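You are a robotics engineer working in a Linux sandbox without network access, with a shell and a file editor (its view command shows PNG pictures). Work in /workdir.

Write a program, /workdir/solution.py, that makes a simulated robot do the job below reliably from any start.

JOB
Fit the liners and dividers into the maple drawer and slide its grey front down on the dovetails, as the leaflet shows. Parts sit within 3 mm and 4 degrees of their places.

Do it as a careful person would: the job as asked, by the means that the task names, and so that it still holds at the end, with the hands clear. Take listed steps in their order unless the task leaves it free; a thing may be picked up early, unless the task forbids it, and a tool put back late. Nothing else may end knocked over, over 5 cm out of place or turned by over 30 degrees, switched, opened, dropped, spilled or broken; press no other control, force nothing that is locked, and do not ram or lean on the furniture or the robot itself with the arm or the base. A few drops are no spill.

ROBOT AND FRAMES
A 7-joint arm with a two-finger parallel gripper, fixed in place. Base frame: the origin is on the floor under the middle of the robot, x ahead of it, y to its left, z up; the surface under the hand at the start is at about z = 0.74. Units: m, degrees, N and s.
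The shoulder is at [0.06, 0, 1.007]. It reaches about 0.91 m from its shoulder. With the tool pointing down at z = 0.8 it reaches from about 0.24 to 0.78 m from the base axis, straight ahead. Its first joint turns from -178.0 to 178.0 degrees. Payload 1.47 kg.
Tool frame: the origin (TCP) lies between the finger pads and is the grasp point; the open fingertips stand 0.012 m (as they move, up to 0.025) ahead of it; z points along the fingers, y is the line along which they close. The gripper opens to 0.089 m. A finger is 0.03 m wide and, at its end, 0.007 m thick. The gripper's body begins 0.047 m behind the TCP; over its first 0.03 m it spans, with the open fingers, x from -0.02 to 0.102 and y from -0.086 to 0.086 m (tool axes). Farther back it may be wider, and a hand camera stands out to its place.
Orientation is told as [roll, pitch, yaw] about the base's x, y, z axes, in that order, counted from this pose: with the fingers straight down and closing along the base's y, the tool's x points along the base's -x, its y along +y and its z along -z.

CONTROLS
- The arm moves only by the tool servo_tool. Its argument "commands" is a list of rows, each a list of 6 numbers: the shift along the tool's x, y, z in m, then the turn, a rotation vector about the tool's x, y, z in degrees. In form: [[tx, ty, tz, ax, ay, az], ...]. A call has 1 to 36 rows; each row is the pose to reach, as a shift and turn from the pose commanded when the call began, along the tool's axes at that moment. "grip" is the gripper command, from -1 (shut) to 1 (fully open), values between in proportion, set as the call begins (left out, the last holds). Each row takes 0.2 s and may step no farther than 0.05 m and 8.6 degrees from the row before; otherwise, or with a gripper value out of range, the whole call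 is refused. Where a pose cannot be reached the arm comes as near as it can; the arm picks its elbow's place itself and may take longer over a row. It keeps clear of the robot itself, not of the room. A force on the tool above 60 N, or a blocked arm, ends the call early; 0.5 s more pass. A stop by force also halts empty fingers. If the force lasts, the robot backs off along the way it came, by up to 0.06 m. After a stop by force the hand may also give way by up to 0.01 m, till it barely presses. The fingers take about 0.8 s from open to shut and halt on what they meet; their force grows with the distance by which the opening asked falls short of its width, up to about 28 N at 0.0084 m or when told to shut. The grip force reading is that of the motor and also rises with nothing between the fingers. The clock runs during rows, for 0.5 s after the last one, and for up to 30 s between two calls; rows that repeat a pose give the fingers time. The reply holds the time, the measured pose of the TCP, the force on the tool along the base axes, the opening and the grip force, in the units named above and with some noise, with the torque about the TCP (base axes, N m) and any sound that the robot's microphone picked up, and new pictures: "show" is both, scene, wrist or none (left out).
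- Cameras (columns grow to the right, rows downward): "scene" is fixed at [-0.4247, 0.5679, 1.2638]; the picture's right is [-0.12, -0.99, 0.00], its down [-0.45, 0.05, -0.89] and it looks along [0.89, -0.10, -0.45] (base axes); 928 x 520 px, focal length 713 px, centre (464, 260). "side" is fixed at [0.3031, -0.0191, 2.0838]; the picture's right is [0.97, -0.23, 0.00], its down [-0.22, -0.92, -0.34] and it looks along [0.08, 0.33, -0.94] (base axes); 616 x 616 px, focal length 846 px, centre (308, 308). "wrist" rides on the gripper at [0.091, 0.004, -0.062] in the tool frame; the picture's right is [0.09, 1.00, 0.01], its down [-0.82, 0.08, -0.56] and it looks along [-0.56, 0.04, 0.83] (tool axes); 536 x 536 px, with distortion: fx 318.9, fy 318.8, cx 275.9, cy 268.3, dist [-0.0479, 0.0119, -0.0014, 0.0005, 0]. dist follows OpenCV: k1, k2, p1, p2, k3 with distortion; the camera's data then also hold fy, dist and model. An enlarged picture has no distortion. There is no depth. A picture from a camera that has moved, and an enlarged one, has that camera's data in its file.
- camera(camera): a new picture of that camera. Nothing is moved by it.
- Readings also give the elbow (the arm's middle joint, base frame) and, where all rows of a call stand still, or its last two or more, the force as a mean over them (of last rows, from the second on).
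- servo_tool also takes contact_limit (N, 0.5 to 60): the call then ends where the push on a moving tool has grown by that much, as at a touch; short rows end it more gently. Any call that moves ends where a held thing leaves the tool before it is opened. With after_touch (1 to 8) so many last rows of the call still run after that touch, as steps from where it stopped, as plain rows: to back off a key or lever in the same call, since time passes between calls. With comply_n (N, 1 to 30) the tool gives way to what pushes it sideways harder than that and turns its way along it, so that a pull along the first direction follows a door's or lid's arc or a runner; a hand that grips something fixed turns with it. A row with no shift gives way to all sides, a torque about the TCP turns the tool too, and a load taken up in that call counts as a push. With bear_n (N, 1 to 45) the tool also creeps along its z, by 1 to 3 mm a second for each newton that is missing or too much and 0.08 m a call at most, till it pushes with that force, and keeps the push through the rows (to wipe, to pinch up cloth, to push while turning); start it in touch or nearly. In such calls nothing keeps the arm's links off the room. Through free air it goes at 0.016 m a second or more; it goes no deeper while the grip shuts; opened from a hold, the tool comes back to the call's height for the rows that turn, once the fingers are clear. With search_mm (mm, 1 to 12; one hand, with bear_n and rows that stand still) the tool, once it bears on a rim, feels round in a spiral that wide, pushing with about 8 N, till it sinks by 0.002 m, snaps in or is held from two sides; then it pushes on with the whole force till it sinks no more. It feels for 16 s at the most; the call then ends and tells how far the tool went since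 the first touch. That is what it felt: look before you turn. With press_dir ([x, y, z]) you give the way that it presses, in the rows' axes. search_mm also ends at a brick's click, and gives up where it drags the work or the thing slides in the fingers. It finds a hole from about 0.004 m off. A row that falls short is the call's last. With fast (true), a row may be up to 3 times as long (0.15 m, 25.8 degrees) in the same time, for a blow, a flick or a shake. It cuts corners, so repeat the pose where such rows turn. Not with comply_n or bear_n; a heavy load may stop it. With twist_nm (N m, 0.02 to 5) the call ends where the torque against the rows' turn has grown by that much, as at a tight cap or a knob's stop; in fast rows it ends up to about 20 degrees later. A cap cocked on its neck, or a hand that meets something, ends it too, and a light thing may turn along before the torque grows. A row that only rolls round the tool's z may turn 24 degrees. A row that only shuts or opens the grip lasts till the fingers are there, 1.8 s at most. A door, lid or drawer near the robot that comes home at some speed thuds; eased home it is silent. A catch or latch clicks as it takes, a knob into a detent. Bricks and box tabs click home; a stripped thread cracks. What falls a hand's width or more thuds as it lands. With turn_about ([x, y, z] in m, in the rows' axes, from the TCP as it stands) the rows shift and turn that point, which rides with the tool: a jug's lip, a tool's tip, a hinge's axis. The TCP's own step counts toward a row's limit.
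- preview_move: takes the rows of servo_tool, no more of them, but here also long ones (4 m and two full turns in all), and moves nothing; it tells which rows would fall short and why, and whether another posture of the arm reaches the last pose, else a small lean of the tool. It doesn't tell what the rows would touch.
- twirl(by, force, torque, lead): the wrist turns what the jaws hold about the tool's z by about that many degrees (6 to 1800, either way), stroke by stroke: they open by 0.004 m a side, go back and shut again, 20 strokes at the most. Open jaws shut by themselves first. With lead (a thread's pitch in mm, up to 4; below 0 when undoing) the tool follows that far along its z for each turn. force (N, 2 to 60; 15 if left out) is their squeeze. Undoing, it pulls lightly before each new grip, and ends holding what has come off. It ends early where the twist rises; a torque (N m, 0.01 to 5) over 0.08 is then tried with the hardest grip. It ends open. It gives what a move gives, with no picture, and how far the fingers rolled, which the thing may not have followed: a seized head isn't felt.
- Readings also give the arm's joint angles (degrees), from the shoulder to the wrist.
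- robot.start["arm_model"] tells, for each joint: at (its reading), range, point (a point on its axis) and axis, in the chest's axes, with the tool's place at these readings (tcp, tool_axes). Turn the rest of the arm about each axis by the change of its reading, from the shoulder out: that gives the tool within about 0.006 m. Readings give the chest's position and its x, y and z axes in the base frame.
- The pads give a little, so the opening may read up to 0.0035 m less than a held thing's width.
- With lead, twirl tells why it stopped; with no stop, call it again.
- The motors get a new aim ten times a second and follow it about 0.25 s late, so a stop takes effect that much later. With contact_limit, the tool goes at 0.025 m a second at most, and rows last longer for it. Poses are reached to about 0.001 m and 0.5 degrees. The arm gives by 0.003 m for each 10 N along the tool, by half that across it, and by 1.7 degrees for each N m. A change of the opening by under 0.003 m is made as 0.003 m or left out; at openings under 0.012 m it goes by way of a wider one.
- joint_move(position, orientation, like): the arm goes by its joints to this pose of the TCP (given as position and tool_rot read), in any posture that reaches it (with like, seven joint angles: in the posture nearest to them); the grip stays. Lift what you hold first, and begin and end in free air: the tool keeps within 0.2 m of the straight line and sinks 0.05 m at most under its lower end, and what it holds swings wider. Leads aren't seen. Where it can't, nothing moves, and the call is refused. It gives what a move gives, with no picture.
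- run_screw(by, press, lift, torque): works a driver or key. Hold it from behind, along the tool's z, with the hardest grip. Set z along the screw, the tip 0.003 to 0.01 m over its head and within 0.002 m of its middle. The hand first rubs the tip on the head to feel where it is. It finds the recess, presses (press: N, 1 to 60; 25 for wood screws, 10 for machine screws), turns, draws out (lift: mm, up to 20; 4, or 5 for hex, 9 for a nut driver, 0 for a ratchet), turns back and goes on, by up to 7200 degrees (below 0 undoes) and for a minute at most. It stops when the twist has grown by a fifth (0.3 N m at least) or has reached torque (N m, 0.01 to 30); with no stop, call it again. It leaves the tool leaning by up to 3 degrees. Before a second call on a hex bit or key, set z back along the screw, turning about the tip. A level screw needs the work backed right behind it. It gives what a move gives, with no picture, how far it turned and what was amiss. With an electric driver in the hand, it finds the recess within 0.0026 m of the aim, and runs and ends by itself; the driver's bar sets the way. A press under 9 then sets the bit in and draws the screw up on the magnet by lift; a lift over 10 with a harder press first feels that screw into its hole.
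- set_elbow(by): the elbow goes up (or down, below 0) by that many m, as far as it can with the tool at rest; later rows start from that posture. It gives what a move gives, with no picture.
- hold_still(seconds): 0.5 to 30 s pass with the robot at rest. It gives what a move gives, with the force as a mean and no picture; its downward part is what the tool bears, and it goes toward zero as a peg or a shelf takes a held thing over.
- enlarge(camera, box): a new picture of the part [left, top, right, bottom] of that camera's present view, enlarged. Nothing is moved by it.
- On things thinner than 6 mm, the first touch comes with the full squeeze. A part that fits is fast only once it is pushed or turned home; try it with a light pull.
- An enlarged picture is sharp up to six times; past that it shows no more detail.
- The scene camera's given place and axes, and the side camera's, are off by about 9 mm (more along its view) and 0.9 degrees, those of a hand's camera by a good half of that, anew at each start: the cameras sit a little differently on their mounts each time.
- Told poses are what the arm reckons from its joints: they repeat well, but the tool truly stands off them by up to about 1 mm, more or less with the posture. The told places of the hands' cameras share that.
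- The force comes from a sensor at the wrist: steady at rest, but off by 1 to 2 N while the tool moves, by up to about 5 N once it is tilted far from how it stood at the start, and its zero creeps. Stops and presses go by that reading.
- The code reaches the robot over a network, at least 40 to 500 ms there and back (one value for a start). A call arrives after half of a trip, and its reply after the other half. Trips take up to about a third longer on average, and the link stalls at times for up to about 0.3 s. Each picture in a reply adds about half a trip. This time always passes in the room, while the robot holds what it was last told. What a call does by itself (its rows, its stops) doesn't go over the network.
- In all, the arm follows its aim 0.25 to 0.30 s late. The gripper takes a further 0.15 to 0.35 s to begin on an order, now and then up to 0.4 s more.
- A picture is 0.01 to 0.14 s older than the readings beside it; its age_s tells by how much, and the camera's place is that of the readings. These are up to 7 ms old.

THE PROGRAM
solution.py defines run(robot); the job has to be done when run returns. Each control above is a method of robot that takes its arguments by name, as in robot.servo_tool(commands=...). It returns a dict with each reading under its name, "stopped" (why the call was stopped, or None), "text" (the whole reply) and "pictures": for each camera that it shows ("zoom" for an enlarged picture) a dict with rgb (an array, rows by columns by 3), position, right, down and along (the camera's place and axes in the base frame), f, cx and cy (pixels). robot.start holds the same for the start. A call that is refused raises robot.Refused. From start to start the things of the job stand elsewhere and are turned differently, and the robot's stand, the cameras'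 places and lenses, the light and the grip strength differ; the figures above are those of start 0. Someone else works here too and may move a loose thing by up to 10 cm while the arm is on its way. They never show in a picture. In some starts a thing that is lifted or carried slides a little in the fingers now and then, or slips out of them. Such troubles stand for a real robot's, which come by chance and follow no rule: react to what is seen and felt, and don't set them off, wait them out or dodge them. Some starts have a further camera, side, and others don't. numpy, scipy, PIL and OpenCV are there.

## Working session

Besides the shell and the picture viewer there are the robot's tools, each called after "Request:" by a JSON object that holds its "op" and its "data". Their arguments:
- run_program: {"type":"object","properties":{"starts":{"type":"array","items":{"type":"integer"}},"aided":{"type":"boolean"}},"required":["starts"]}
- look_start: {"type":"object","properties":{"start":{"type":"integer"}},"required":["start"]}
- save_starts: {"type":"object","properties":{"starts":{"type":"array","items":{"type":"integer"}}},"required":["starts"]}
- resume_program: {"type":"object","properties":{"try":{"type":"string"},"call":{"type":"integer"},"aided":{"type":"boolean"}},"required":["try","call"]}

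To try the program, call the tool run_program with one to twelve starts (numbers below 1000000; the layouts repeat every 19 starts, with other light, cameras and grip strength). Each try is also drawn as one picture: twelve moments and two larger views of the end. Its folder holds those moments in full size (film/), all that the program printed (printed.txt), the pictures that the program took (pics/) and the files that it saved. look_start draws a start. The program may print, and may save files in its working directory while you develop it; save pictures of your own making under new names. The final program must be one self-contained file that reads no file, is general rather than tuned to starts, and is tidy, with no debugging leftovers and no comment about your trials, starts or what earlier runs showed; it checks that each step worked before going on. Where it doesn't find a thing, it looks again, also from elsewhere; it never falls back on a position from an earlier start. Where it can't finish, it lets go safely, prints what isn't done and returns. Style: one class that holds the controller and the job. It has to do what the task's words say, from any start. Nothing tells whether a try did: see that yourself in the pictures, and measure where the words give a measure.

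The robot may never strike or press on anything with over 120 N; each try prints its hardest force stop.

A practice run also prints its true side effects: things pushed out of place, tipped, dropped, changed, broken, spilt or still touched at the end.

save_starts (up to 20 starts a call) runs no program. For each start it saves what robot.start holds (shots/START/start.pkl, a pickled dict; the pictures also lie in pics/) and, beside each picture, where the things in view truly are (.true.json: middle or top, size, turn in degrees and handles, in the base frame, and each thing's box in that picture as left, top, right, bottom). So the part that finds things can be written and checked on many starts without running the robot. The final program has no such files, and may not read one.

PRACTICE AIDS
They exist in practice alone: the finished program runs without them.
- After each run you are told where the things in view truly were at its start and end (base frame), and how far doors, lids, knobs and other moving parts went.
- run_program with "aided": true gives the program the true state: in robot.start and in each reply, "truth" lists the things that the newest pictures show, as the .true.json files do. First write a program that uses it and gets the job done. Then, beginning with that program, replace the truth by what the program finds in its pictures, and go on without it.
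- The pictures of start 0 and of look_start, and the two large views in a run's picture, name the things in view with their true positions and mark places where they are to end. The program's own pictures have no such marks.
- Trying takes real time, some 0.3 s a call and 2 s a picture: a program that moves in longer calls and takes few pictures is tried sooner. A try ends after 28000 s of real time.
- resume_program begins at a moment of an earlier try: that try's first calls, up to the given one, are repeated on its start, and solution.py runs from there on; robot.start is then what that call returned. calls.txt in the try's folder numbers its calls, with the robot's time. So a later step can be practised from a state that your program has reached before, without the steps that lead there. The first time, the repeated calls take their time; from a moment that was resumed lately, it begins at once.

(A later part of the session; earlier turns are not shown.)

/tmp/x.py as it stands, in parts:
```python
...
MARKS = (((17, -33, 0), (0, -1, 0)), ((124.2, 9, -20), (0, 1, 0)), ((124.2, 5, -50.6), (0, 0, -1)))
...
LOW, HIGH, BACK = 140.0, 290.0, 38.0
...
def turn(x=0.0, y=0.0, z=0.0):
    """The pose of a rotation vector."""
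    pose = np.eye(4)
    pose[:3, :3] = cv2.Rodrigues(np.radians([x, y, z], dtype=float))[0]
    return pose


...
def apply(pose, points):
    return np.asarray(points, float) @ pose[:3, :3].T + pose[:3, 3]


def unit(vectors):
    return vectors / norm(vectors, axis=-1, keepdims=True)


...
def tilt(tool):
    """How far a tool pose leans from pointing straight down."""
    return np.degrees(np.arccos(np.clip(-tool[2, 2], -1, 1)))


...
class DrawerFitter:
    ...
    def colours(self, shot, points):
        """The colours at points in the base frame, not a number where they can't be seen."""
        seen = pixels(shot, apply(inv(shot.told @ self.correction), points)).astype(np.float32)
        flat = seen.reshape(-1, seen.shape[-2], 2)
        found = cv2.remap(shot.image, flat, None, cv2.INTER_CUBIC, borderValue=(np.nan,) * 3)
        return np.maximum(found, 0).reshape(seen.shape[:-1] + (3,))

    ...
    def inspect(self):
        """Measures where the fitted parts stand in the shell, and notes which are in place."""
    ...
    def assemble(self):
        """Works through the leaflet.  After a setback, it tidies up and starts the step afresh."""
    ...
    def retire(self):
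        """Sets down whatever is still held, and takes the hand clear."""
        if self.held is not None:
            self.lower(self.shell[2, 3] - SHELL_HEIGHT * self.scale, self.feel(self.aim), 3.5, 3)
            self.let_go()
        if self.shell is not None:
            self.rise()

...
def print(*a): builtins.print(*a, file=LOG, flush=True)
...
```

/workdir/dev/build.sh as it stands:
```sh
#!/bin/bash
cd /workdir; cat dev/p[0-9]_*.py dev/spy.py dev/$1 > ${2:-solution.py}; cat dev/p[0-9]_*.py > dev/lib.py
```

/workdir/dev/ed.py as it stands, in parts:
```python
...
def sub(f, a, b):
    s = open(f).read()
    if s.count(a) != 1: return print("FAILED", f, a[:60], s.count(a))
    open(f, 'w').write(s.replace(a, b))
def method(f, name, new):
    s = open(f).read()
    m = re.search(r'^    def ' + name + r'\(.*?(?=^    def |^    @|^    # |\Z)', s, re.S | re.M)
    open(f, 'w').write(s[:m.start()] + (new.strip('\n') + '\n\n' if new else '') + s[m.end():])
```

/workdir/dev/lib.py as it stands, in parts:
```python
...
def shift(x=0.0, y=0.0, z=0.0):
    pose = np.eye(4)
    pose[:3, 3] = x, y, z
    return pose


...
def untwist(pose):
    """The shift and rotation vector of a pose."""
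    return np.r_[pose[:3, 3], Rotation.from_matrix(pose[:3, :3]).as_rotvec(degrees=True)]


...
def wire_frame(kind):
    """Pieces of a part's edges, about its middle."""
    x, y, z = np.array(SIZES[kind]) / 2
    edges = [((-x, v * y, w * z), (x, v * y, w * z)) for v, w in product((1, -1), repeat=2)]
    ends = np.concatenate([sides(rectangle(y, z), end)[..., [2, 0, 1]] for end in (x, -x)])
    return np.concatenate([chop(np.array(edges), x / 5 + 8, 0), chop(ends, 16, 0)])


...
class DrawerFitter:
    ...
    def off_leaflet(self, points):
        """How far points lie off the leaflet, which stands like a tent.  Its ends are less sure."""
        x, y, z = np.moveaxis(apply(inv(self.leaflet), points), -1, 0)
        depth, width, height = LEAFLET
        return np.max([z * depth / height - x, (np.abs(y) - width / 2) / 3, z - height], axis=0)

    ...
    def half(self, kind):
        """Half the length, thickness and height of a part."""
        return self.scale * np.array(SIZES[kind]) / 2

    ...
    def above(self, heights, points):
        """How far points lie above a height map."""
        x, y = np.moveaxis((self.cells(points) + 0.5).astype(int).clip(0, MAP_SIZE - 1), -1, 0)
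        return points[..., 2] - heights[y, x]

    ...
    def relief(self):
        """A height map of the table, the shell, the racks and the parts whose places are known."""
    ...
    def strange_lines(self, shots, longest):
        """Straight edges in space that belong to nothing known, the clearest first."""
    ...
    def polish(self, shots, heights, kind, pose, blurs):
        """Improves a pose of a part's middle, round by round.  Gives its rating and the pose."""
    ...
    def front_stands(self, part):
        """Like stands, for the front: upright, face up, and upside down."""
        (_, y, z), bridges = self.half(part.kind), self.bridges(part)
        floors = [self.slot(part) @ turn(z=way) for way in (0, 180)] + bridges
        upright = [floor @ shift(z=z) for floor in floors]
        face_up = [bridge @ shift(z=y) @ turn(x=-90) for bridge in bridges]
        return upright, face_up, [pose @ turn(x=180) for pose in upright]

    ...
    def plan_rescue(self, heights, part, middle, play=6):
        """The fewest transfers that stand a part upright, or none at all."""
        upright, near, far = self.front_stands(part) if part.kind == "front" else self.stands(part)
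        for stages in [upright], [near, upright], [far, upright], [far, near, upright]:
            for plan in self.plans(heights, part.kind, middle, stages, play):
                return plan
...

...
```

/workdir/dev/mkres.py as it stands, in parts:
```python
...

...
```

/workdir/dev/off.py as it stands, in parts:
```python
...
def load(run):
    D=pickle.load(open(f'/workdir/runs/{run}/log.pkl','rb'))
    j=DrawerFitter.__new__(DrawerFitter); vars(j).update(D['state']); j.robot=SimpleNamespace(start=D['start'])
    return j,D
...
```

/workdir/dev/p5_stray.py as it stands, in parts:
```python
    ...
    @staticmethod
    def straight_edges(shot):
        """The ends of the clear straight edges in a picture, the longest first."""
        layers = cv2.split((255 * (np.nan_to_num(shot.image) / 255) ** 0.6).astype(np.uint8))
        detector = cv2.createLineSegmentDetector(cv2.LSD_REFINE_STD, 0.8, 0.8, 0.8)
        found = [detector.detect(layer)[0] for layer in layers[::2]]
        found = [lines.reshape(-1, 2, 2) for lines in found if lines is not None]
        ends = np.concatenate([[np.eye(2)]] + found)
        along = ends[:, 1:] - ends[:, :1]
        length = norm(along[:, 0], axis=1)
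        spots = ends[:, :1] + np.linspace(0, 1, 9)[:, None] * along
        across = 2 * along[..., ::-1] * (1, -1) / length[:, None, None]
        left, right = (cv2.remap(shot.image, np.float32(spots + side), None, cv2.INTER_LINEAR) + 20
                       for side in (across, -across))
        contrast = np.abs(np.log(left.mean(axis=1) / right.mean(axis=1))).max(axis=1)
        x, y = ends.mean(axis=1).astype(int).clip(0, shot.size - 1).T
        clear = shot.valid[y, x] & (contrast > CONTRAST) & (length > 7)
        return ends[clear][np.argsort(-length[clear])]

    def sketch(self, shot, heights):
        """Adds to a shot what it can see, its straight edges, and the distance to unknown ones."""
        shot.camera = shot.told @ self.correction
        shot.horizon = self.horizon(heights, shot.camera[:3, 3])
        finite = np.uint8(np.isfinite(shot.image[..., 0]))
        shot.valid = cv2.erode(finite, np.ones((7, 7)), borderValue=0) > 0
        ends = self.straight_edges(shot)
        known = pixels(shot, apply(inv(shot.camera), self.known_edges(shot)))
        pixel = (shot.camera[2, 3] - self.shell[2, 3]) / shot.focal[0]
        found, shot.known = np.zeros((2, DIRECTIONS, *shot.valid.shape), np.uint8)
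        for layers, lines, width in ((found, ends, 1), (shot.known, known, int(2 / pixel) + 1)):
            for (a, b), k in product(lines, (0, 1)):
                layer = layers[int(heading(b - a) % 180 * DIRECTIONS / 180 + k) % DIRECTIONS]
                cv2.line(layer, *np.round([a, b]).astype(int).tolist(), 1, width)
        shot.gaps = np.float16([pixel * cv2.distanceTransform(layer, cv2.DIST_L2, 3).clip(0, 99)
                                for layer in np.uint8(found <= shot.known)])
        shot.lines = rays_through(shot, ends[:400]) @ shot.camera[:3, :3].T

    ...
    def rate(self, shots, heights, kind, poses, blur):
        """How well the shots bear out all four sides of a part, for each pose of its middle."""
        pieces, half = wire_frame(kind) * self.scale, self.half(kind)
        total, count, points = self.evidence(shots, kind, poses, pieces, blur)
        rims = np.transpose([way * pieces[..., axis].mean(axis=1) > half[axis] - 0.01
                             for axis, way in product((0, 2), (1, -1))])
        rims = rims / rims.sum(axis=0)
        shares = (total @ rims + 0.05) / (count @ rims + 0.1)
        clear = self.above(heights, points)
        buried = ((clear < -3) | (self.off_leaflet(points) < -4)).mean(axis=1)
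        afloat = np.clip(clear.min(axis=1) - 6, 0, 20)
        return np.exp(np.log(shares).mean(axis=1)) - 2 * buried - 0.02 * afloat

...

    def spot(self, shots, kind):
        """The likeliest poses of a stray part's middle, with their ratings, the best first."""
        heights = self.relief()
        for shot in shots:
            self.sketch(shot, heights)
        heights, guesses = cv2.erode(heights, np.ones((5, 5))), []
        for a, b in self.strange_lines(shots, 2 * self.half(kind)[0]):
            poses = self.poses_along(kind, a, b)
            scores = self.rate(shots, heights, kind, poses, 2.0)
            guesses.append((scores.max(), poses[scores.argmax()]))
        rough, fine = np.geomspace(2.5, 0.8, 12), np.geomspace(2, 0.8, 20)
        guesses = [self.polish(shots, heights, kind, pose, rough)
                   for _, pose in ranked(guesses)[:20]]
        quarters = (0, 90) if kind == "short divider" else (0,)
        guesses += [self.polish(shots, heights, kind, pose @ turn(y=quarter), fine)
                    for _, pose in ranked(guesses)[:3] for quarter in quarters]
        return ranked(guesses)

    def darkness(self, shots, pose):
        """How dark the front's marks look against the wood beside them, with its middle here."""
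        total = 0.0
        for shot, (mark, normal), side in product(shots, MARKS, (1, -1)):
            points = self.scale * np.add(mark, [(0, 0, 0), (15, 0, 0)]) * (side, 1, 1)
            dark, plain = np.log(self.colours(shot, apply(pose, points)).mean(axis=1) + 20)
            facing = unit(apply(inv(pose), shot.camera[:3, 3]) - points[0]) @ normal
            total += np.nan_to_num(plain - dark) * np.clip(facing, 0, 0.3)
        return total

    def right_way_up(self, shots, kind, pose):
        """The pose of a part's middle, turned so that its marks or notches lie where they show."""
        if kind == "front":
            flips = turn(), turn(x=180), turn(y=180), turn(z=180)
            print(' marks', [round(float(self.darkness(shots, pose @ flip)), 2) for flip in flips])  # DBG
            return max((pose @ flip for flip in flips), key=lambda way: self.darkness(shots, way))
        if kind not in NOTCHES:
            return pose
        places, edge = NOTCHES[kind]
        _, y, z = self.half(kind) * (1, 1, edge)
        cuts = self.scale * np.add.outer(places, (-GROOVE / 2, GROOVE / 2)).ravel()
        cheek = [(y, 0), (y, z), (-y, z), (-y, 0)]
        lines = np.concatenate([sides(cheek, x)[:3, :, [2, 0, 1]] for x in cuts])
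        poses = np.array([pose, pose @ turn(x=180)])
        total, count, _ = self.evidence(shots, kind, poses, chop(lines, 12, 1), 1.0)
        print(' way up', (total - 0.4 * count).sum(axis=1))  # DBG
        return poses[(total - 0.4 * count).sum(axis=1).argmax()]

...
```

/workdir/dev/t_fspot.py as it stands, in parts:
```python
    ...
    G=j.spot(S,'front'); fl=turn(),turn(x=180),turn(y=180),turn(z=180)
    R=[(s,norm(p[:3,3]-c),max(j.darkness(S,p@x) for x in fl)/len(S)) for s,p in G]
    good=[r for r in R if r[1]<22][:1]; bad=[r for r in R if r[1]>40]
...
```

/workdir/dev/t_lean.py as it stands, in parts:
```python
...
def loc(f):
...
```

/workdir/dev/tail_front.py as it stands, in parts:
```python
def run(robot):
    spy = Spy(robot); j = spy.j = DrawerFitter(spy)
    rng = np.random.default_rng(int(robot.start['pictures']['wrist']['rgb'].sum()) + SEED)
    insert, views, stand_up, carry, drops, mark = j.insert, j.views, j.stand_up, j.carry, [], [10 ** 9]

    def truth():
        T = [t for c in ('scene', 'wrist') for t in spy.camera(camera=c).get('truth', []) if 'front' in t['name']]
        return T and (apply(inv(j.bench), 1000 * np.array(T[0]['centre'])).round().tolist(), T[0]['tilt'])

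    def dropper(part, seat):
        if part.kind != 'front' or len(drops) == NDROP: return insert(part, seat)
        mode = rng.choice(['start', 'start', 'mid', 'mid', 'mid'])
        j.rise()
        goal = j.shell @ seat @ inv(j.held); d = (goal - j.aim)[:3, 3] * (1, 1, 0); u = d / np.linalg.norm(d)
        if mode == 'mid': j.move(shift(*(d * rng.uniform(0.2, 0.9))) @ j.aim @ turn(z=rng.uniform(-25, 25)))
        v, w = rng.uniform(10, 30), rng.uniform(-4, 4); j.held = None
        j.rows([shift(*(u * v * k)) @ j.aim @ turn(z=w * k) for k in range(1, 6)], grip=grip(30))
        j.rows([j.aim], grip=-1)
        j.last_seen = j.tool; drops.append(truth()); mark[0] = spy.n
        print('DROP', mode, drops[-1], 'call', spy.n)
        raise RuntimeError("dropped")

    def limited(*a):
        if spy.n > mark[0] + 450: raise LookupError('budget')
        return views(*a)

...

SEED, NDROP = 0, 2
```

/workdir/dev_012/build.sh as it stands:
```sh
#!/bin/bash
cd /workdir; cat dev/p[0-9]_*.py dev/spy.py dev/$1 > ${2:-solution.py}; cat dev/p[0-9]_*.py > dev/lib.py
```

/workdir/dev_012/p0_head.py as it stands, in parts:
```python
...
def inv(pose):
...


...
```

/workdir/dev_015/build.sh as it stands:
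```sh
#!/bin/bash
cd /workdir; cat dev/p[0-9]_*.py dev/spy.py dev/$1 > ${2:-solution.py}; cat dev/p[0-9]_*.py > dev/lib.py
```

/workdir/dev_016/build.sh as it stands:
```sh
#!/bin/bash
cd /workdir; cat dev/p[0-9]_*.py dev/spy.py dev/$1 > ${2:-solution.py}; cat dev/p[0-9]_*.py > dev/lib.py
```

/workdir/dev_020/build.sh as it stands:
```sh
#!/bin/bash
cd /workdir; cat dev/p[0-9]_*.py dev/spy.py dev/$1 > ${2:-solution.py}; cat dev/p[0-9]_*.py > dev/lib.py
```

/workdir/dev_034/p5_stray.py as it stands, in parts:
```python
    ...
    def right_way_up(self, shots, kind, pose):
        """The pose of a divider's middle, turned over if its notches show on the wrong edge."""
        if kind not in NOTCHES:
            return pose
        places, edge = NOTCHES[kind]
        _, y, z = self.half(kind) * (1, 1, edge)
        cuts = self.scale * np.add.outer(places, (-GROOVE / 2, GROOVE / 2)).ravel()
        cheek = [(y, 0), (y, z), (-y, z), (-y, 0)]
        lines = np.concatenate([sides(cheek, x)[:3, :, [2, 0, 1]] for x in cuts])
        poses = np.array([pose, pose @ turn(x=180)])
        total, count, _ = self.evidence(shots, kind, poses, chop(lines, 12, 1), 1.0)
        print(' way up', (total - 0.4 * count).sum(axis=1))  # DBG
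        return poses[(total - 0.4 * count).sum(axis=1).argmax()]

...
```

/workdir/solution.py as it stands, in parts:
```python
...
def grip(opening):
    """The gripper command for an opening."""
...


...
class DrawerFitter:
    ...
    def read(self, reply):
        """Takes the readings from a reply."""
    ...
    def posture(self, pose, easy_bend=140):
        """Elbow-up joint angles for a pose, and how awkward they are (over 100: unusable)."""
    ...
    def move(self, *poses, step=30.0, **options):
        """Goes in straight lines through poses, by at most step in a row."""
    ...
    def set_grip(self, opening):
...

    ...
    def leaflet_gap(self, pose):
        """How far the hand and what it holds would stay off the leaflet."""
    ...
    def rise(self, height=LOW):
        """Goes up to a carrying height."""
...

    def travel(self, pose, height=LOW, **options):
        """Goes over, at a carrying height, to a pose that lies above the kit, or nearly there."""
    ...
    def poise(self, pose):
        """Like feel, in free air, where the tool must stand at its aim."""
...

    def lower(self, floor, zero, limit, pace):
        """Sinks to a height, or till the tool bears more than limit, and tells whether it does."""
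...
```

View /tmp/a.png

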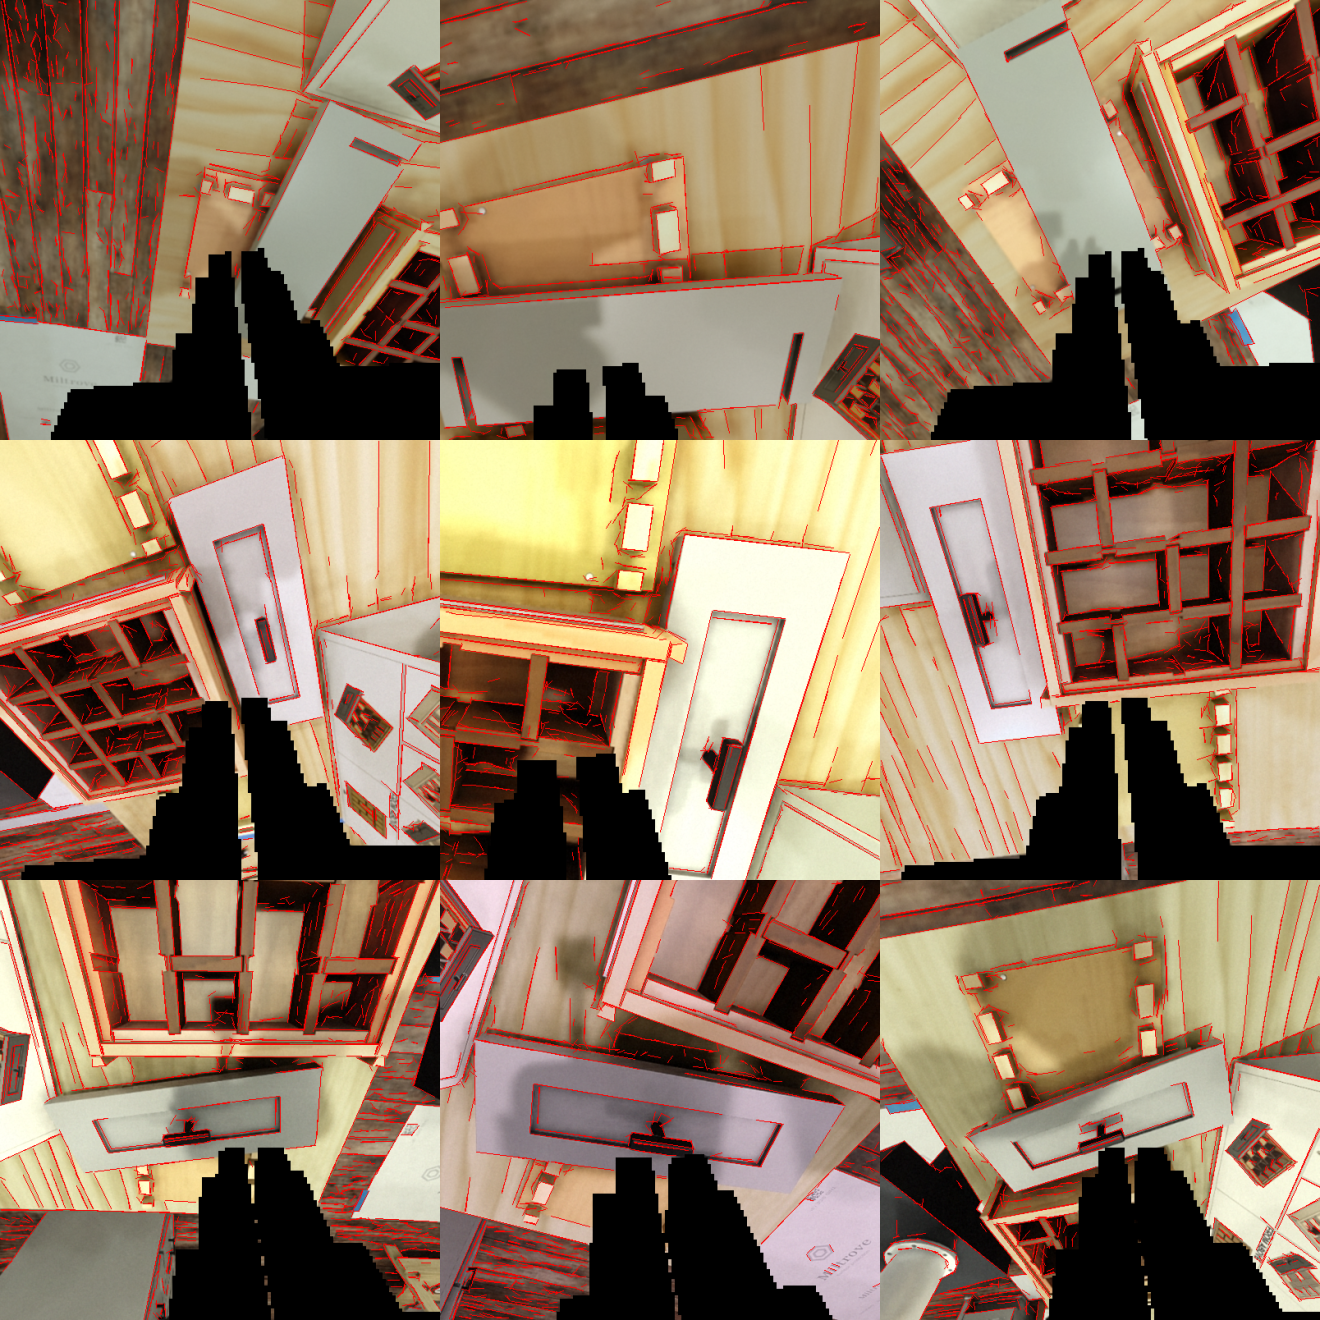

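```bash
cd /workdir/dev; cat > e1_.py <<'E'
from ed import *
sub('p5_stray.py','''    def straight_edges(shot):
        """The ends of the clear straight edges in a picture, the longest first."""
        layers = cv2.split((255 * (np.nan_to_num(shot.image) / 255) ** 0.6).astype(np.uint8))
        detector = cv2.createLineSegmentDetector(cv2.LSD_REFINE_STD, 0.8, 0.8, 0.8)
        found = [detector.detect(layer)[0] for layer in layers[::2]]
''','''    def straight_edges(shot, grey):
        """The ends of the clear straight edges in a picture, the longest first.

        A grey thing may differ from the wood round it in hue alone.
        """
        red, _, blue = cv2.split(255 * (np.nan_to_num(shot.image) / 255) ** 0.6)
        layers = [red, blue] + grey * [cv2.GaussianBlur(4 * (red - blue) + 40, (5, 5), 0.8)]
        detector = cv2.createLineSegmentDetector(cv2.LSD_REFINE_STD, 0.8, 0.8, 0.8)
        found = [detector.detect(np.uint8(layer.clip(0, 255)))[0] for layer in layers]
''')
sub('p5_stray.py','''        contrast = np.abs(np.log(left.mean(axis=1) / right.mean(axis=1))).max(axis=1)
''','''        steps = np.log(left.mean(axis=1) / right.mean(axis=1))
        contrast = np.maximum(np.abs(steps).max(axis=1), grey * np.ptp(steps, axis=1))
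''')
sub('p5_stray.py','def sketch(self, shot, heights):','def sketch(self, shot, heights, kind):')
sub('p5_stray.py','self.straight_edges(shot)','self.straight_edges(shot, kind == "front")')
sub('p5_stray.py','self.sketch(shot, heights)','self.sketch(shot, heights, kind)')
method('p5_stray.py','darkness','')
sub('p5_stray.py','''        """The pose of a part's middle, turned so that its marks or notches lie where they show."""
        if kind == "front":
            flips = turn(), turn(x=180), turn(y=180), turn(z=180)
            print(' marks', [round(float(self.darkness(shots, pose @ flip)), 2) for flip in flips])  # DBG
            return max((pose @ flip for flip in flips), key=lambda way: self.darkness(shots, way))
''','''        """The pose of a divider's middle, turned over if its notches show on the wrong edge."""
''')
sub('p5_stray.py','''    def spot(self''','''    def darkness(self, shots, pose):
        """How dark the front's marks look against the paint beside them, with its middle here."""
        total = 0.0
        for shot, (mark, normal), side in product(shots, MARKS, (1, -1)):
            points = self.scale * np.add(mark, [(0, 0, 0), (15, 0, 0)]) * (side, 1, 1)
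            dark, plain = np.log(self.colours(shot, apply(pose, points)).mean(axis=1) + 20)
            facing = unit(apply(inv(pose), shot.camera[:3, 3]) - points[0]) @ normal
            total += np.nan_to_num(plain - dark) * np.clip(facing, 0, 0.3)
        return total / len(shots)

    def spot(self''')
sub('p5_stray.py','''for quarter in quarters]
''','''for quarter in quarters]
        if kind == "front":
            flips = turn(), turn(x=180), turn(y=180), turn(z=180)
            guesses = [(score - 0.1 + self.darkness(shots, pose @ flip) / 2, pose @ flip)
                       for (score, pose), flip in product(guesses, flips)]
''')
E
python3 e1_.py; ./build.sh tail_run.py /tmp/x.py; sed -i 's/max(j.darkness(S,p@x) for x in fl)\/len(S)/j.darkness(S,p)/; s/norm(p\[:3,3\]-c)/norm(apply(p,(0,-13.6,0))-c)/; s/r\[1\]<22/r[1]<8/; s/r\[1\]>40/r[1]>8/' t_fspot.py
(timeout 500 python3 t_fspot.py 'start(3|4|9)_' > /tmp/o1 & timeout 500 python3 t_fspot.py 'start(2|16|12)_0(4|5[0-2]|7[0-5])' > /tmp/o2; wait); cat /tmp/o1 /tmp/o2
```

```text
3_0638_far d136 good | bad 0.35 k0.15 0.31 k0.16
3_0674_far d66 good | bad 0.38 k0.02 0.33 k0.18
3_0698_far d148 good | bad 0.44 k0.21 0.35 k0.23
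3_0748_near d94 good | bad 0.52 k0.04 0.36 k0.14
4_0432_far d53 good | bad 0.35 k0.04 0.28 k0.08
4_0444_far d106 good 0.52 e6 k0.26 | bad 0.38 k-0.03 0.33 k0.13
4_0457_near d14 good 0.84 e1 k0.71 | bad 0.49 k0.01 0.38 k0.20
4_0470_far d113 good 0.43 e6 k0.19 | bad 0.36 k0.13 0.36 k0.13
4_0482_far d145 good | bad 0.38 k0.02 0.29 k0.09
4_0495_near d111 good | bad 0.52 k0.01 0.51 k0.05
4_0508_far d120 good | bad 0.46 k-0.02 0.28 k0.09
4_0520_near d69 good 0.43 e5 k0.14 | bad 0.54 k0.04 0.18 k0.06
4_0536_near d168 good | bad
9_0505_far d141 good | bad 0.29 k0.08 0.26 k0.15
9_0517_far d145 good | bad 0.39 k0.30 0.39 k0.30
9_0542_far d86 good | bad 0.32 k0.18 0.32 k0.18
12_0485_far d168 good | bad 0.43 k0.17 0.36 k0.23
12_0510_far d138 good 0.54 e2 k0.19 | bad 0.44 k0.00 0.32 k0.31
12_0523_near d9 good 1.24 e0 k1.06 | bad 0.70 k-0.03 0.65 k0.68
12_0709_near d9 good 1.21 e1 k1.05 | bad 0.69 k0.01 0.27 k0.04
16_0460_far d39 good 0.76 e1 k0.59 | bad 0.48 k0.02 0.30 k0.02
16_0472_near d0 good 0.74 e1 k0.55 | bad 0.47 k0.02 0.26 k0.11
16_0484_far d118 good 0.64 e4 k0.48 | bad 0.43 k0.06 0.29 k0.17
16_0496_near d1 good 0.76 e1 k0.50 | bad 0.52 k0.01 0.28 k0.11
16_0509_far d92 good 0.85 e2 k0.91 | bad 0.50 k0.03 0.46 k0.05
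16_0521_near d1 good 0.76 e1 k0.55 | bad 0.50 k0.02 0.33 k0.10
2_0487_far d106 good | bad 0.56 k0.23 0.55 k0.24
2_0499_near d12 good 0.89 e2 k0.71 | bad 0.54 k-0.01 0.26 k0.08
2_0512_far d77 good 0.60 e2 k0.31 | bad 0.44 k-0.00 0.32 k0.03
2_0524_near d13 good 0.85 e1 k0.64 | bad 0.52 k-0.02 0.30 k0.10
2_0732_far d13 good 0.87 e2 k0.65 | bad 0.55 k0.00 0.32 k0.03
2_0744_near d3 good 0.97 e2 k0.77 | bad 0.62 k0.06 0.62 k0.06
2_0757_far d93 good 0.71 e3 k0.43 | bad 0.50 k0.01 0.22 k0.07
```

```bash
cd /workdir/dev; cat > t_.py <<'E'
from t_lean import *
import lib; lib.print=lambda *a:None
for n,x in (('3_0674',90),('3_0638',90),('9_0542',-90),('9_0505',-90),('4_0432',0)):
    j,S,D=loc(glob.glob(f'/workdir/fronts/*start{n}*')[0]); T=D['truth']; G=j.spot(S,'front'); H=cv2.erode(j.relief(),np.ones((5,5)))
    M=shift(*(1000*np.array(T['centre'])))@turn(z=T['yaw'])@turn(x=x)@shift(y=13.6)
    s,P=j.polish(S,H,'front',M,np.geomspace(2,.8,20)); W=apply(P,wire_frame('front')*j.scale)
    L=j.strange_lines(S,293*j.scale); on=[k for k,l in enumerate(L) if (np.abs(np.abs(apply(inv(P),l))[:,1:]-j.half('front')[1:])<3).all()]
    print(n,'true %.2f'%s,untwist(inv(M)@P).round(1),'leaf %.0f'%j.off_leaflet(W).min(),'clear %.0f'%j.above(H,W).min(),'k %.2f'%max(j.darkness(S,P),j.darkness(S,P@turn(y=180))),'lines',on,'best',untwist(inv(M)@G[0][1]).round(), 'plan',len(j.plan_rescue(cv2.dilate(j.relief(),np.ones((3,3)))+.5,j.parts[-1],P)))
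E
python3 t_.py
```

```text
3_0674 true 0.44 [17.6 -2.  -0.2  2.9  0.4  0.1] leaf 40 clear 23 k 0.02 lines [10, 16, 20, 26, 27, 30] best [ 11.  15. 170.  81.   8.  -5.] plan 0
3_0638 true 0.38 [ 6.3 -3.1  1.9 -0.7 -0.1 -0.8] leaf 30 clear 6 k 0.13 lines [4, 12, 30, 31, 32, 55] best [ -9.  -9.   2. -13.   0.  -1.] plan 0
9_0542 true 0.23 [ 0.5  0.7  0.4  1.2  0.6 -0.1] leaf -46 clear -1 k 0.61 lines [0, 2, 10, 13, 14, 19, 33] best [  6. -54. -34.  -7.  -0.   1.] plan 0
9_0505 true 0.08 [ 0.   1.2  1.1  2.6  0.8 -0.1] leaf -46 clear -3 k 0.22 lines [6, 8] best [ 264.  -10. -203.   -3.   89.    2.] plan 0
4_0432 true 0.43 [ 9.  -0.4 -0.6  0.2 -0.3  0.1] leaf 59 clear 15 k 0.04 lines [0, 1, 2, 3, 4, 5, 6, 7, 8, 9, 10, 11, 13, 15, 16, 17, 18, 19, 37, 41, 42, 47, 50] best [ 9. -0. -1.  0. -0.  0.] plan 1
```

```bash
cd /workdir/dev; cat > e1_.py <<'E'
from ed import *
sub('p5_stray.py','afloat = np.clip(clear.min(axis=1) - 6, 0, 20)','afloat = np.clip(clear.min(axis=1) - (28 if kind == "front" else 6), 0, 20)')
sub('p5_stray.py','score - 0.1 + self.darkness','score - 0.15 + self.darkness')
E
python3 e1_.py; ./build.sh tail_run.py /tmp/x.py
(timeout 500 python3 t_fspot.py 'start(3|4)_' > /tmp/o1 & timeout 500 python3 t_fspot.py 'start(2|16|12)_0(4|51|7[0-4])' > /tmp/o2; wait); cat /tmp/o1 /tmp/o2
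cat > /tmp/body.txt <<'E'
stand_up, carry = j.stand_up, j.carry
def truth():
    T = [t for c in ('scene', 'wrist') for t in spy.camera(camera=c).get('truth', []) if 'front' in t['name']]
    return T and (apply(inv(j.bench), 1000 * np.array(T[0]['centre'])).round().tolist(), T[0]['tilt'])
set_down, let_go = j.set_down, j.let_go
def down(pose, height=LOW):
    builtins.print('LIFTED width', round(j.opening / j.scale, 1), truth(), 'to', apply(inv(j.bench), apply(pose, (0, -13.6, 0))).round(), round(180 - tilt(pose)), 'lean', round(tilt(j.tool)))
    set_down(pose, height); builtins.print('CARRIED', truth())
def let():
    builtins.print('LETGO', truth()); let_go()
views = j.views
def limited(*a):
    if spy.n > 300: raise LookupError('budget')
    return views(*a)
j.set_down, j.let_go, j.views = down, let, limited
try: j.inspect(); j.assemble()
except (LookupError, RuntimeError) as e: builtins.print(e)
j.retire()
E
grep -c REFUSED <(sed '/^DROP/,$d' ../runs/035_start16/log.txt); sed -n '447,452p' ../runs/035_start16/calls.txt; python3 mkres.py 035_start16 448 "$(cat /tmp/body.txt)"; ./build.sh tail_res.py
```

```text
3_0638_far d136 good 0.65 e1 k0.30 | bad 0.51 k0.02 0.29 k0.08
3_0674_far d66 good 0.59 e1 k0.26 | bad 0.46 k-0.00 0.24 k0.05
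3_0698_far d148 good 0.47 e1 k0.26 | bad 0.39 k0.19 0.39 k0.19
3_0748_near d94 good | bad 0.47 k0.04 0.43 k0.08
4_0432_far d53 good 0.64 e1 k0.28 | bad 0.48 k-0.03 0.46 k-0.03
4_0444_far d106 good 0.59 e1 k0.26 | bad 0.49 k0.07 0.48 k0.07
4_0457_near d14 good 0.97 e1 k0.72 | bad 0.61 k0.01 0.27 k0.18
4_0470_far d113 good 0.47 e1 k0.17 | bad 0.39 k-0.00 0.27 k0.06
4_0482_far d145 good 0.69 e1 k0.46 | bad 0.47 k0.01 0.29 k0.10
4_0495_near d111 good | bad 0.48 k0.03 0.46 k0.04
4_0508_far d120 good | bad 0.42 k-0.00 0.41 k0.09
4_0520_near d69 good 0.37 e1 k0.13 | bad 0.52 k0.06 0.52 k0.09
4_0536_near d168 good | bad
12_0485_far d168 good | bad 0.38 k0.17 0.33 k0.24
12_0510_far d138 good 0.49 e2 k0.19 | bad 0.39 k0.00 0.24 k0.14
12_0709_near d9 good 1.16 e1 k1.05 | bad 0.64 k0.01 0.20 k0.11
16_0460_far d39 good 0.88 e1 k0.61 | bad 0.58 k0.02 0.48 k0.30
16_0472_near d0 good 0.86 e1 k0.58 | bad 0.59 k0.02 0.27 k0.16
16_0484_far d118 good 0.56 e1 k0.26 | bad 0.43 k0.02 0.43 k0.31
16_0496_near d1 good 0.88 e1 k0.51 | bad 0.63 k0.01 0.28 k0.17
2_0487_far d106 good 0.52 e2 k0.19 | bad 0.51 k0.24 0.48 k0.24
2_0499_near d12 good 1.01 e2 k0.70 | bad 0.65 k-0.02 0.36 k0.14
2_0512_far d77 good 0.72 e1 k0.31 | bad 0.56 k-0.00 0.32 k0.09
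2_0732_far d13 good 0.98 e1 k0.64 | bad 0.66 k-0.00 0.65 k-0.00
2_0744_near d3 good 1.05 e1 k0.78 | bad 0.67 k0.01 0.24 k0.05
0
447 964.1 s servo_tool
448 965.7 s servo_tool
449 965.8 s camera
450 965.9 s camera
451 968.6 s joint_move
452 969.6 s servo_tool
```

Request:
{"op": "resume_program", "data": {"try": "035_start16", "call": 448, "aided": true}}

```text
start 16: the program ran to its end; ended at 1182 s after 101 calls; force stops 0; side effects: none; picture: runs/036_start16/film.png
truly, at the start (base frame, m): open drawer shell middle [0.42, -0.03, 0.768], turned 171.0 degrees; grey drawer front middle [0.532, 0.336, 0.794], turned 167.0 degrees; side liner middle [0.408, -0.191, 0.767], turned -13.0 degrees; end liner middle [0.507, 0.196, 0.767], turned 167.0 degrees; side liner middle [0.398, -0.23, 0.767], turned -13.0 degrees; end liner middle [0.38, -0.307, 0.767], turned 167.0 degrees; long divider middle [0.509, 0.238, 0.767], turned -13.0 degrees; long divider middle [0.49, 0.161, 0.767], turned 167.0 degrees; long divider middle [0.389, -0.268, 0.767], turned -13.0 degrees; cross divider middle [0.518, 0.276, 0.767], turned 167.0 degrees; short divider middle [0.246, -0.326, 0.767], turned -13.0 degrees; short divider middle [0.328, -0.346, 0.767], turned -13.0 degrees; short divider middle [0.41, -0.365, 0.767], turned -13.0 degrees; short divider middle [0.492, -0.384, 0.767], turned -13.0 degrees; drawer leaflet middle [0.701, -0.051, 0.869], turned -103.0 degrees
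truly, at the end (base frame, m): open drawer shell middle [0.42, -0.03, 0.768], turned 171.0 degrees; grey drawer front middle [0.442, 0.11, 0.788], turned 171.0 degrees; side liner middle [0.303, -0.016, 0.771], turned -99.0 degrees; end liner middle [0.402, -0.14, 0.771], turned -9.0 degrees; side liner middle [0.535, -0.052, 0.771], turned 81.0 degrees; end liner middle [0.435, 0.07, 0.771], turned 171.0 degrees; long divider middle [0.419, -0.035, 0.771], turned -99.0 degrees; long divider middle [0.477, -0.043, 0.771], turned -99.0 degrees; long divider middle [0.361, -0.025, 0.771], turned -99.0 degrees; cross divider middle [0.412, -0.085, 0.771], turned 171.0 degrees; short divider middle [0.341, 0.03, 0.771], turned -9.0 degrees; short divider middle [0.391, -0.03, 0.771], turned -9.0 degrees; short divider middle [0.456, 0.012, 0.771], turned -9.0 degrees; short divider middle [0.506, -0.048, 0.771], turned -9.0 degrees; drawer leaflet middle [0.715, -0.056, 0.869], turned -106.0 degrees
LIFTED width 50.0 ([15.0, 217.0, 44.0], 90) to [  2. 359.   2.] 0 lean 45
LETGO ([1.0, 359.0, 3.0], 2)
CARRIED ([2.0, 358.0, 2.0], 0)
LETGO ([-35.0, 147.0, -4.0], 0)
END 101 1182.0 13
```

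```bash
cd /workdir; cp final_034.py solution.py; d=$(ls -d runs/036*); grep -E "guess|examine|approach|nudge|Stop|Starting|locate" $d/log.txt | cut -c1-130 | head -30
```

```text
 locate 0 [16.62  3.52 -0.3   0.37] 0.12 0.27
 locate 14.0 [ 40.58 -20.48   0.64   0.01] 0.22 0.5
 locate -14.0 [17.06 26.91 -3.38 -0.06] 0.1 0.24
 guess (-24, 208) 0.89 [  14.65  216.71  -24.46  -13.16  120.95 -121.34]
 examine 0.88 [  14.45  216.72  -24.17  -13.05  120.93 -121.27] call 34
 approach 45 36 51 short 0.0 [   8.2   18.2   -5.1  128.9   65.3   52.7 -136.7] call 40
 locate 0 [-0.8  -0.5   0.08  0.2 ] 0.56 1.0
```

```bash
cd /workdir/dev; cat > t_leaf.py <<'E'
from off import *
for run in sys.argv[1:]:
    f=open(f'/workdir/runs/{run}/log.pkl','rb'); st=pickle.load(f); n=0; last=None; seen=0
    while True:
        try: t,c,kw,r,s=pickle.load(f)
        except Exception: break
        for x in (r or {}).get('truth',[]):
            if 'leaflet' in x['name']:
                if last is None or norm(np.subtract(x['centre'],last))>.0025: print(run,'between',seen,n,t[-40:],x['centre'],x['yaw']); last=x['centre']
                seen=n
        n+=1
E
python3 t_leaf.py 035_start16 036_start16
```

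```text
035_start16 between 0 0 run/run/survey/move/rows [0.701, -0.051, 0.869] -103.0
035_start16 between 53 53 le/install/insert/bring/travel/move/rows [0.932, -0.129, 0.869] 77.0
035_start16 between 53 54 ble/install/insert/bring/align/snap/rows [0.701, -0.051, 0.869] -103.0
035_start16 between 54 54 ble/install/insert/bring/align/snap/rows [0.932, -0.129, 0.869] 77.0
035_start16 between 54 55 /assemble/install/insert/poise/feel/rows [0.701, -0.051, 0.869] -103.0
035_start16 between 55 55 /assemble/install/insert/poise/feel/rows [0.932, -0.129, 0.869] 77.0
035_start16 between 55 56 /assemble/install/insert/lower/move/rows [0.701, -0.051, 0.869] -103.0
035_start16 between 56 56 /assemble/install/insert/lower/move/rows [0.932, -0.129, 0.869] 77.0
035_start16 between 56 57 /assemble/install/insert/lower/move/rows [0.701, -0.051, 0.869] -103.0
035_start16 between 57 57 /assemble/install/insert/lower/move/rows [0.932, -0.129, 0.869] 77.0
035_start16 between 57 58 /assemble/install/insert/lower/move/rows [0.701, -0.051, 0.869] -103.0
035_start16 between 58 58 /assemble/install/insert/lower/move/rows [0.932, -0.129, 0.869] 77.0
035_start16 between 58 59 /assemble/install/insert/lower/move/rows [0.701, -0.051, 0.869] -103.0
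035_start16 between 59 59 /assemble/install/insert/lower/move/rows [0.932, -0.129, 0.869] 77.0
035_start16 between 59 60 /assemble/install/insert/lower/feel/rows [0.701, -0.051, 0.869] -103.0
035_start16 between 60 60 /assemble/install/insert/lower/feel/rows [0.932, -0.129, 0.869] 77.0
035_start16 between 60 61 /assemble/install/insert/lower/feel/rows [0.701, -0.051, 0.869] -103.0
035_start16 between 61 61 /assemble/install/insert/lower/feel/rows [0.932, -0.129, 0.869] 77.0
035_start16 between 61 62 /assemble/install/insert/lower/feel/rows [0.701, -0.051, 0.869] -103.0
035_start16 between 62 62 /assemble/install/insert/lower/feel/rows [0.932, -0.129, 0.869] 77.0
035_start16 between 62 63 mble/install/insert/let_go/set_grip/rows [0.701, -0.051, 0.869] -103.0
035_start16 between 63 63 mble/install/insert/let_go/set_grip/rows [0.932, -0.129, 0.869] 77.0
035_start16 between 63 64 assemble/install/insert/let_go/move/rows [0.701, -0.051, 0.869] -103.0
035_start16 between 64 64 assemble/install/insert/let_go/move/rows [0.932, -0.129, 0.869] 77.0
035_start16 between 64 65 /install/push_home/travel/rise/move/rows [0.701, -0.051, 0.869] -103.0
035_start16 between 65 65 /install/push_home/travel/rise/move/rows [0.932, -0.129, 0.869] 77.0
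035_start16 between 65 66 /assemble/install/push_home/travel/swing [0.701, -0.051, 0.869] -103.0
035_start16 between 69 69 run/assemble/install/push_home/move/rows [0.932, -0.129, 0.869] 77.0
035_start16 between 69 70 run/assemble/install/push_home/move/rows [0.701, -0.051, 0.869] -103.0
035_start16 between 70 70 run/assemble/install/push_home/move/rows [0.932, -0.129, 0.869] 77.0
035_start16 between 70 71 inspect/watch_shell/views/rise/move/rows [0.701, -0.051, 0.869] -103.0
035_start16 between 336 336 le/install/insert/bring/travel/move/rows [0.932, -0.129, 0.869] 77.0
035_start16 between 336 337 ble/install/insert/bring/align/snap/rows [0.701, -0.051, 0.869] -103.0
035_start16 between 337 337 ble/install/insert/bring/align/snap/rows [0.932, -0.129, 0.869] 77.0
035_start16 between 337 338 /assemble/install/insert/poise/feel/rows [0.701, -0.051, 0.869] -103.0
035_start16 between 338 338 /assemble/install/insert/poise/feel/rows [0.932, -0.129, 0.869] 77.0
035_start16 between 338 339 /assemble/install/insert/lower/move/rows [0.701, -0.051, 0.869] -103.0
035_start16 between 339 339 /assemble/install/insert/lower/move/rows [0.932, -0.129, 0.869] 77.0
035_start16 between 339 340 /assemble/install/insert/lower/move/rows [0.701, -0.051, 0.869] -103.0
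035_start16 between 340 340 /assemble/install/insert/lower/move/rows [0.932, -0.129, 0.869] 77.0
035_start16 between 340 341 /assemble/install/insert/lower/move/rows [0.701, -0.051, 0.869] -103.0
035_start16 between 341 341 /assemble/install/insert/lower/move/rows [0.932, -0.129, 0.869] 77.0
035_start16 between 341 342 /assemble/install/insert/lower/feel/rows [0.701, -0.051, 0.869] -103.0
035_start16 between 342 342 /assemble/install/insert/lower/feel/rows [0.932, -0.129, 0.869] 77.0
035_start16 between 342 343 /assemble/install/insert/lower/feel/rows [0.701, -0.051, 0.869] -103.0
035_start16 between 343 343 /assemble/install/insert/lower/feel/rows [0.932, -0.129, 0.869] 77.0
035_start16 between 343 344 mble/install/insert/let_go/set_grip/rows [0.701, -0.051, 0.869] -103.0
035_start16 between 344 344 mble/install/insert/let_go/set_grip/rows [0.932, -0.129, 0.869] 77.0
035_start16 between 344 345 assemble/install/insert/let_go/move/rows [0.701, -0.051, 0.869] -103.0
035_start16 between 345 345 assemble/install/insert/let_go/move/rows [0.932, -0.129, 0.869] 77.0
035_start16 between 345 346 inspect/watch_shell/views/rise/move/rows [0.701, -0.051, 0.869] -103.0
035_start16 between 445 446 run/run/assemble/install/rows [0.715, -0.056, 0.869] -106.0
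035_start16 between 518 518 mble/retrieve/hunt/views/go_to_see/swing [0.932, -0.129, 0.869] 77.0
035_start16 between 518 519 n/assemble/retrieve/hunt/views/snap/rows [0.715, -0.056, 0.869] -106.0
035_start16 between 519 519 n/assemble/retrieve/hunt/views/snap/rows [0.932, -0.129, 0.869] 77.0
035_start16 between 519 520 un/run/assemble/retrieve/hunt/views/zoom [0.715, -0.056, 0.869] -106.0
035_start16 between 520 520 un/run/assemble/retrieve/hunt/views/zoom [0.932, -0.129, 0.869] 77.0
035_start16 between 520 521 trieve/hunt/examine/views/rise/move/rows [0.715, -0.056, 0.869] -106.0
035_start16 between 521 521 trieve/hunt/examine/views/rise/move/rows [0.932, -0.129, 0.869] 77.0
035_start16 between 521 522 rieve/hunt/examine/views/go_to_see/swing [0.715, -0.056, 0.869] -106.0
035_start16 between 546 546 mble/retrieve/hunt/views/go_to_see/swing [0.932, -0.129, 0.869] 77.0
035_start16 between 546 547 n/assemble/retrieve/hunt/views/snap/rows [0.715, -0.056, 0.869] -106.0
035_start16 between 547 547 n/assemble/retrieve/hunt/views/snap/rows [0.932, -0.129, 0.869] 77.0
035_start16 between 547 548 un/run/assemble/retrieve/hunt/views/zoom [0.715, -0.056, 0.869] -106.0
035_start16 between 548 548 un/run/assemble/retrieve/hunt/views/zoom [0.932, -0.129, 0.869] 77.0
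035_start16 between 548 549 mble/retrieve/hunt/views/go_to_see/swing [0.715, -0.056, 0.869] -106.0
035_start16 between 555 555 mble/retrieve/hunt/views/go_to_see/swing [0.932, -0.129, 0.869] 77.0
035_start16 between 555 556 n/assemble/retrieve/hunt/views/snap/rows [0.715, -0.056, 0.869] -106.0
035_start16 between 556 556 n/assemble/retrieve/hunt/views/snap/rows [0.932, -0.129, 0.869] 77.0
035_start16 between 556 557 un/run/assemble/retrieve/hunt/views/zoom [0.715, -0.056, 0.869] -106.0
035_start16 between 557 557 un/run/assemble/retrieve/hunt/views/zoom [0.932, -0.129, 0.869] 77.0
035_start16 between 557 567 mble/retrieve/hunt/views/go_to_see/swing [0.715, -0.056, 0.869] -106.0
035_start16 between 606 606 mble/retrieve/hunt/views/go_to_see/swing [0.932, -0.129, 0.869] 77.0
035_start16 between 606 607 n/assemble/retrieve/hunt/views/snap/rows [0.715, -0.056, 0.869] -106.0
035_start16 between 607 607 n/assemble/retrieve/hunt/views/snap/rows [0.932, -0.129, 0.869] 77.0
035_start16 between 607 608 un/run/assemble/retrieve/hunt/views/zoom [0.715, -0.056, 0.869] -106.0
035_start16 between 608 608 un/run/assemble/retrieve/hunt/views/zoom [0.932, -0.129, 0.869] 77.0
036_start16 between 0 0 nspect/watch_shell/views/go_to_see/swing [0.715, -0.056, 0.869] -106.0
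```

```bash
cd /workdir/dev; python3 - <<'E'
s=open('tail_front.py').read()
a=s.index("        mode = rng.choice"); b=s.index("        j.last_seen = j.tool; drops")
s=s[:a]+'''        mode = ('up', 'up', 'down')[len(drops)]; h = 2 * j.half('front')[2]
        for _ in range(200):
            u = rng.uniform(0.15, 0.35) if rng.random() < 0.6 else rng.uniform(0.85, 1.05)
            c = (j.shell - part.home)[:3, 3] * (1, 1, 0) * u; sg = -1 if mode == 'up' else 1
            foot = shift(*c) @ part.home @ turn(z=rng.uniform(-25, 25) + 180 * rng.integers(2)) @ shift(0, 50 * sg)
            foot[2, 3] = j.shell[2, 3] + 35
            tool = foot @ turn(x=35 * sg) @ shift(z=h) @ inv(j.held)
            if all(j.posture(shift(z=-d) @ tool)[1] < 12 and j.leaflet_gap(shift(z=-d) @ tool) > 0 for d in (0, 40 if u > 0.5 else 90)): break
        j.travel(tool, 200); j.lower(tool[2, 3] - 100, j.poise(j.aim), 2, 3)
        j.held = None; j.move(j.aim @ shift(z=-50), grip=grip(30), step=8); j.rise(200); j.set_grip(2)
        j.own = len(drops) != 1
'''+s[b:]
s=s.replace("    j.insert, j.views,","""    front_stands = j.front_stands
    def some(part):
        a, b, c = front_stands(part)
        return (a, b, c) if getattr(j, 'own', True) else (a[2:], b, c)
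    j.front_stands = some
    j.insert, j.views,""").replace("mark[0] + 450","mark[0] + 260").replace("SEED, NDROP = 0, 2","SEED, NDROP = 0, 3")
open('tail_front2.py','w').write(s)
E
./build.sh tail_front2.py; python3 -c "import ast; ast.parse(open('/workdir/solution.py').read())"
```

```text
(no output)
```

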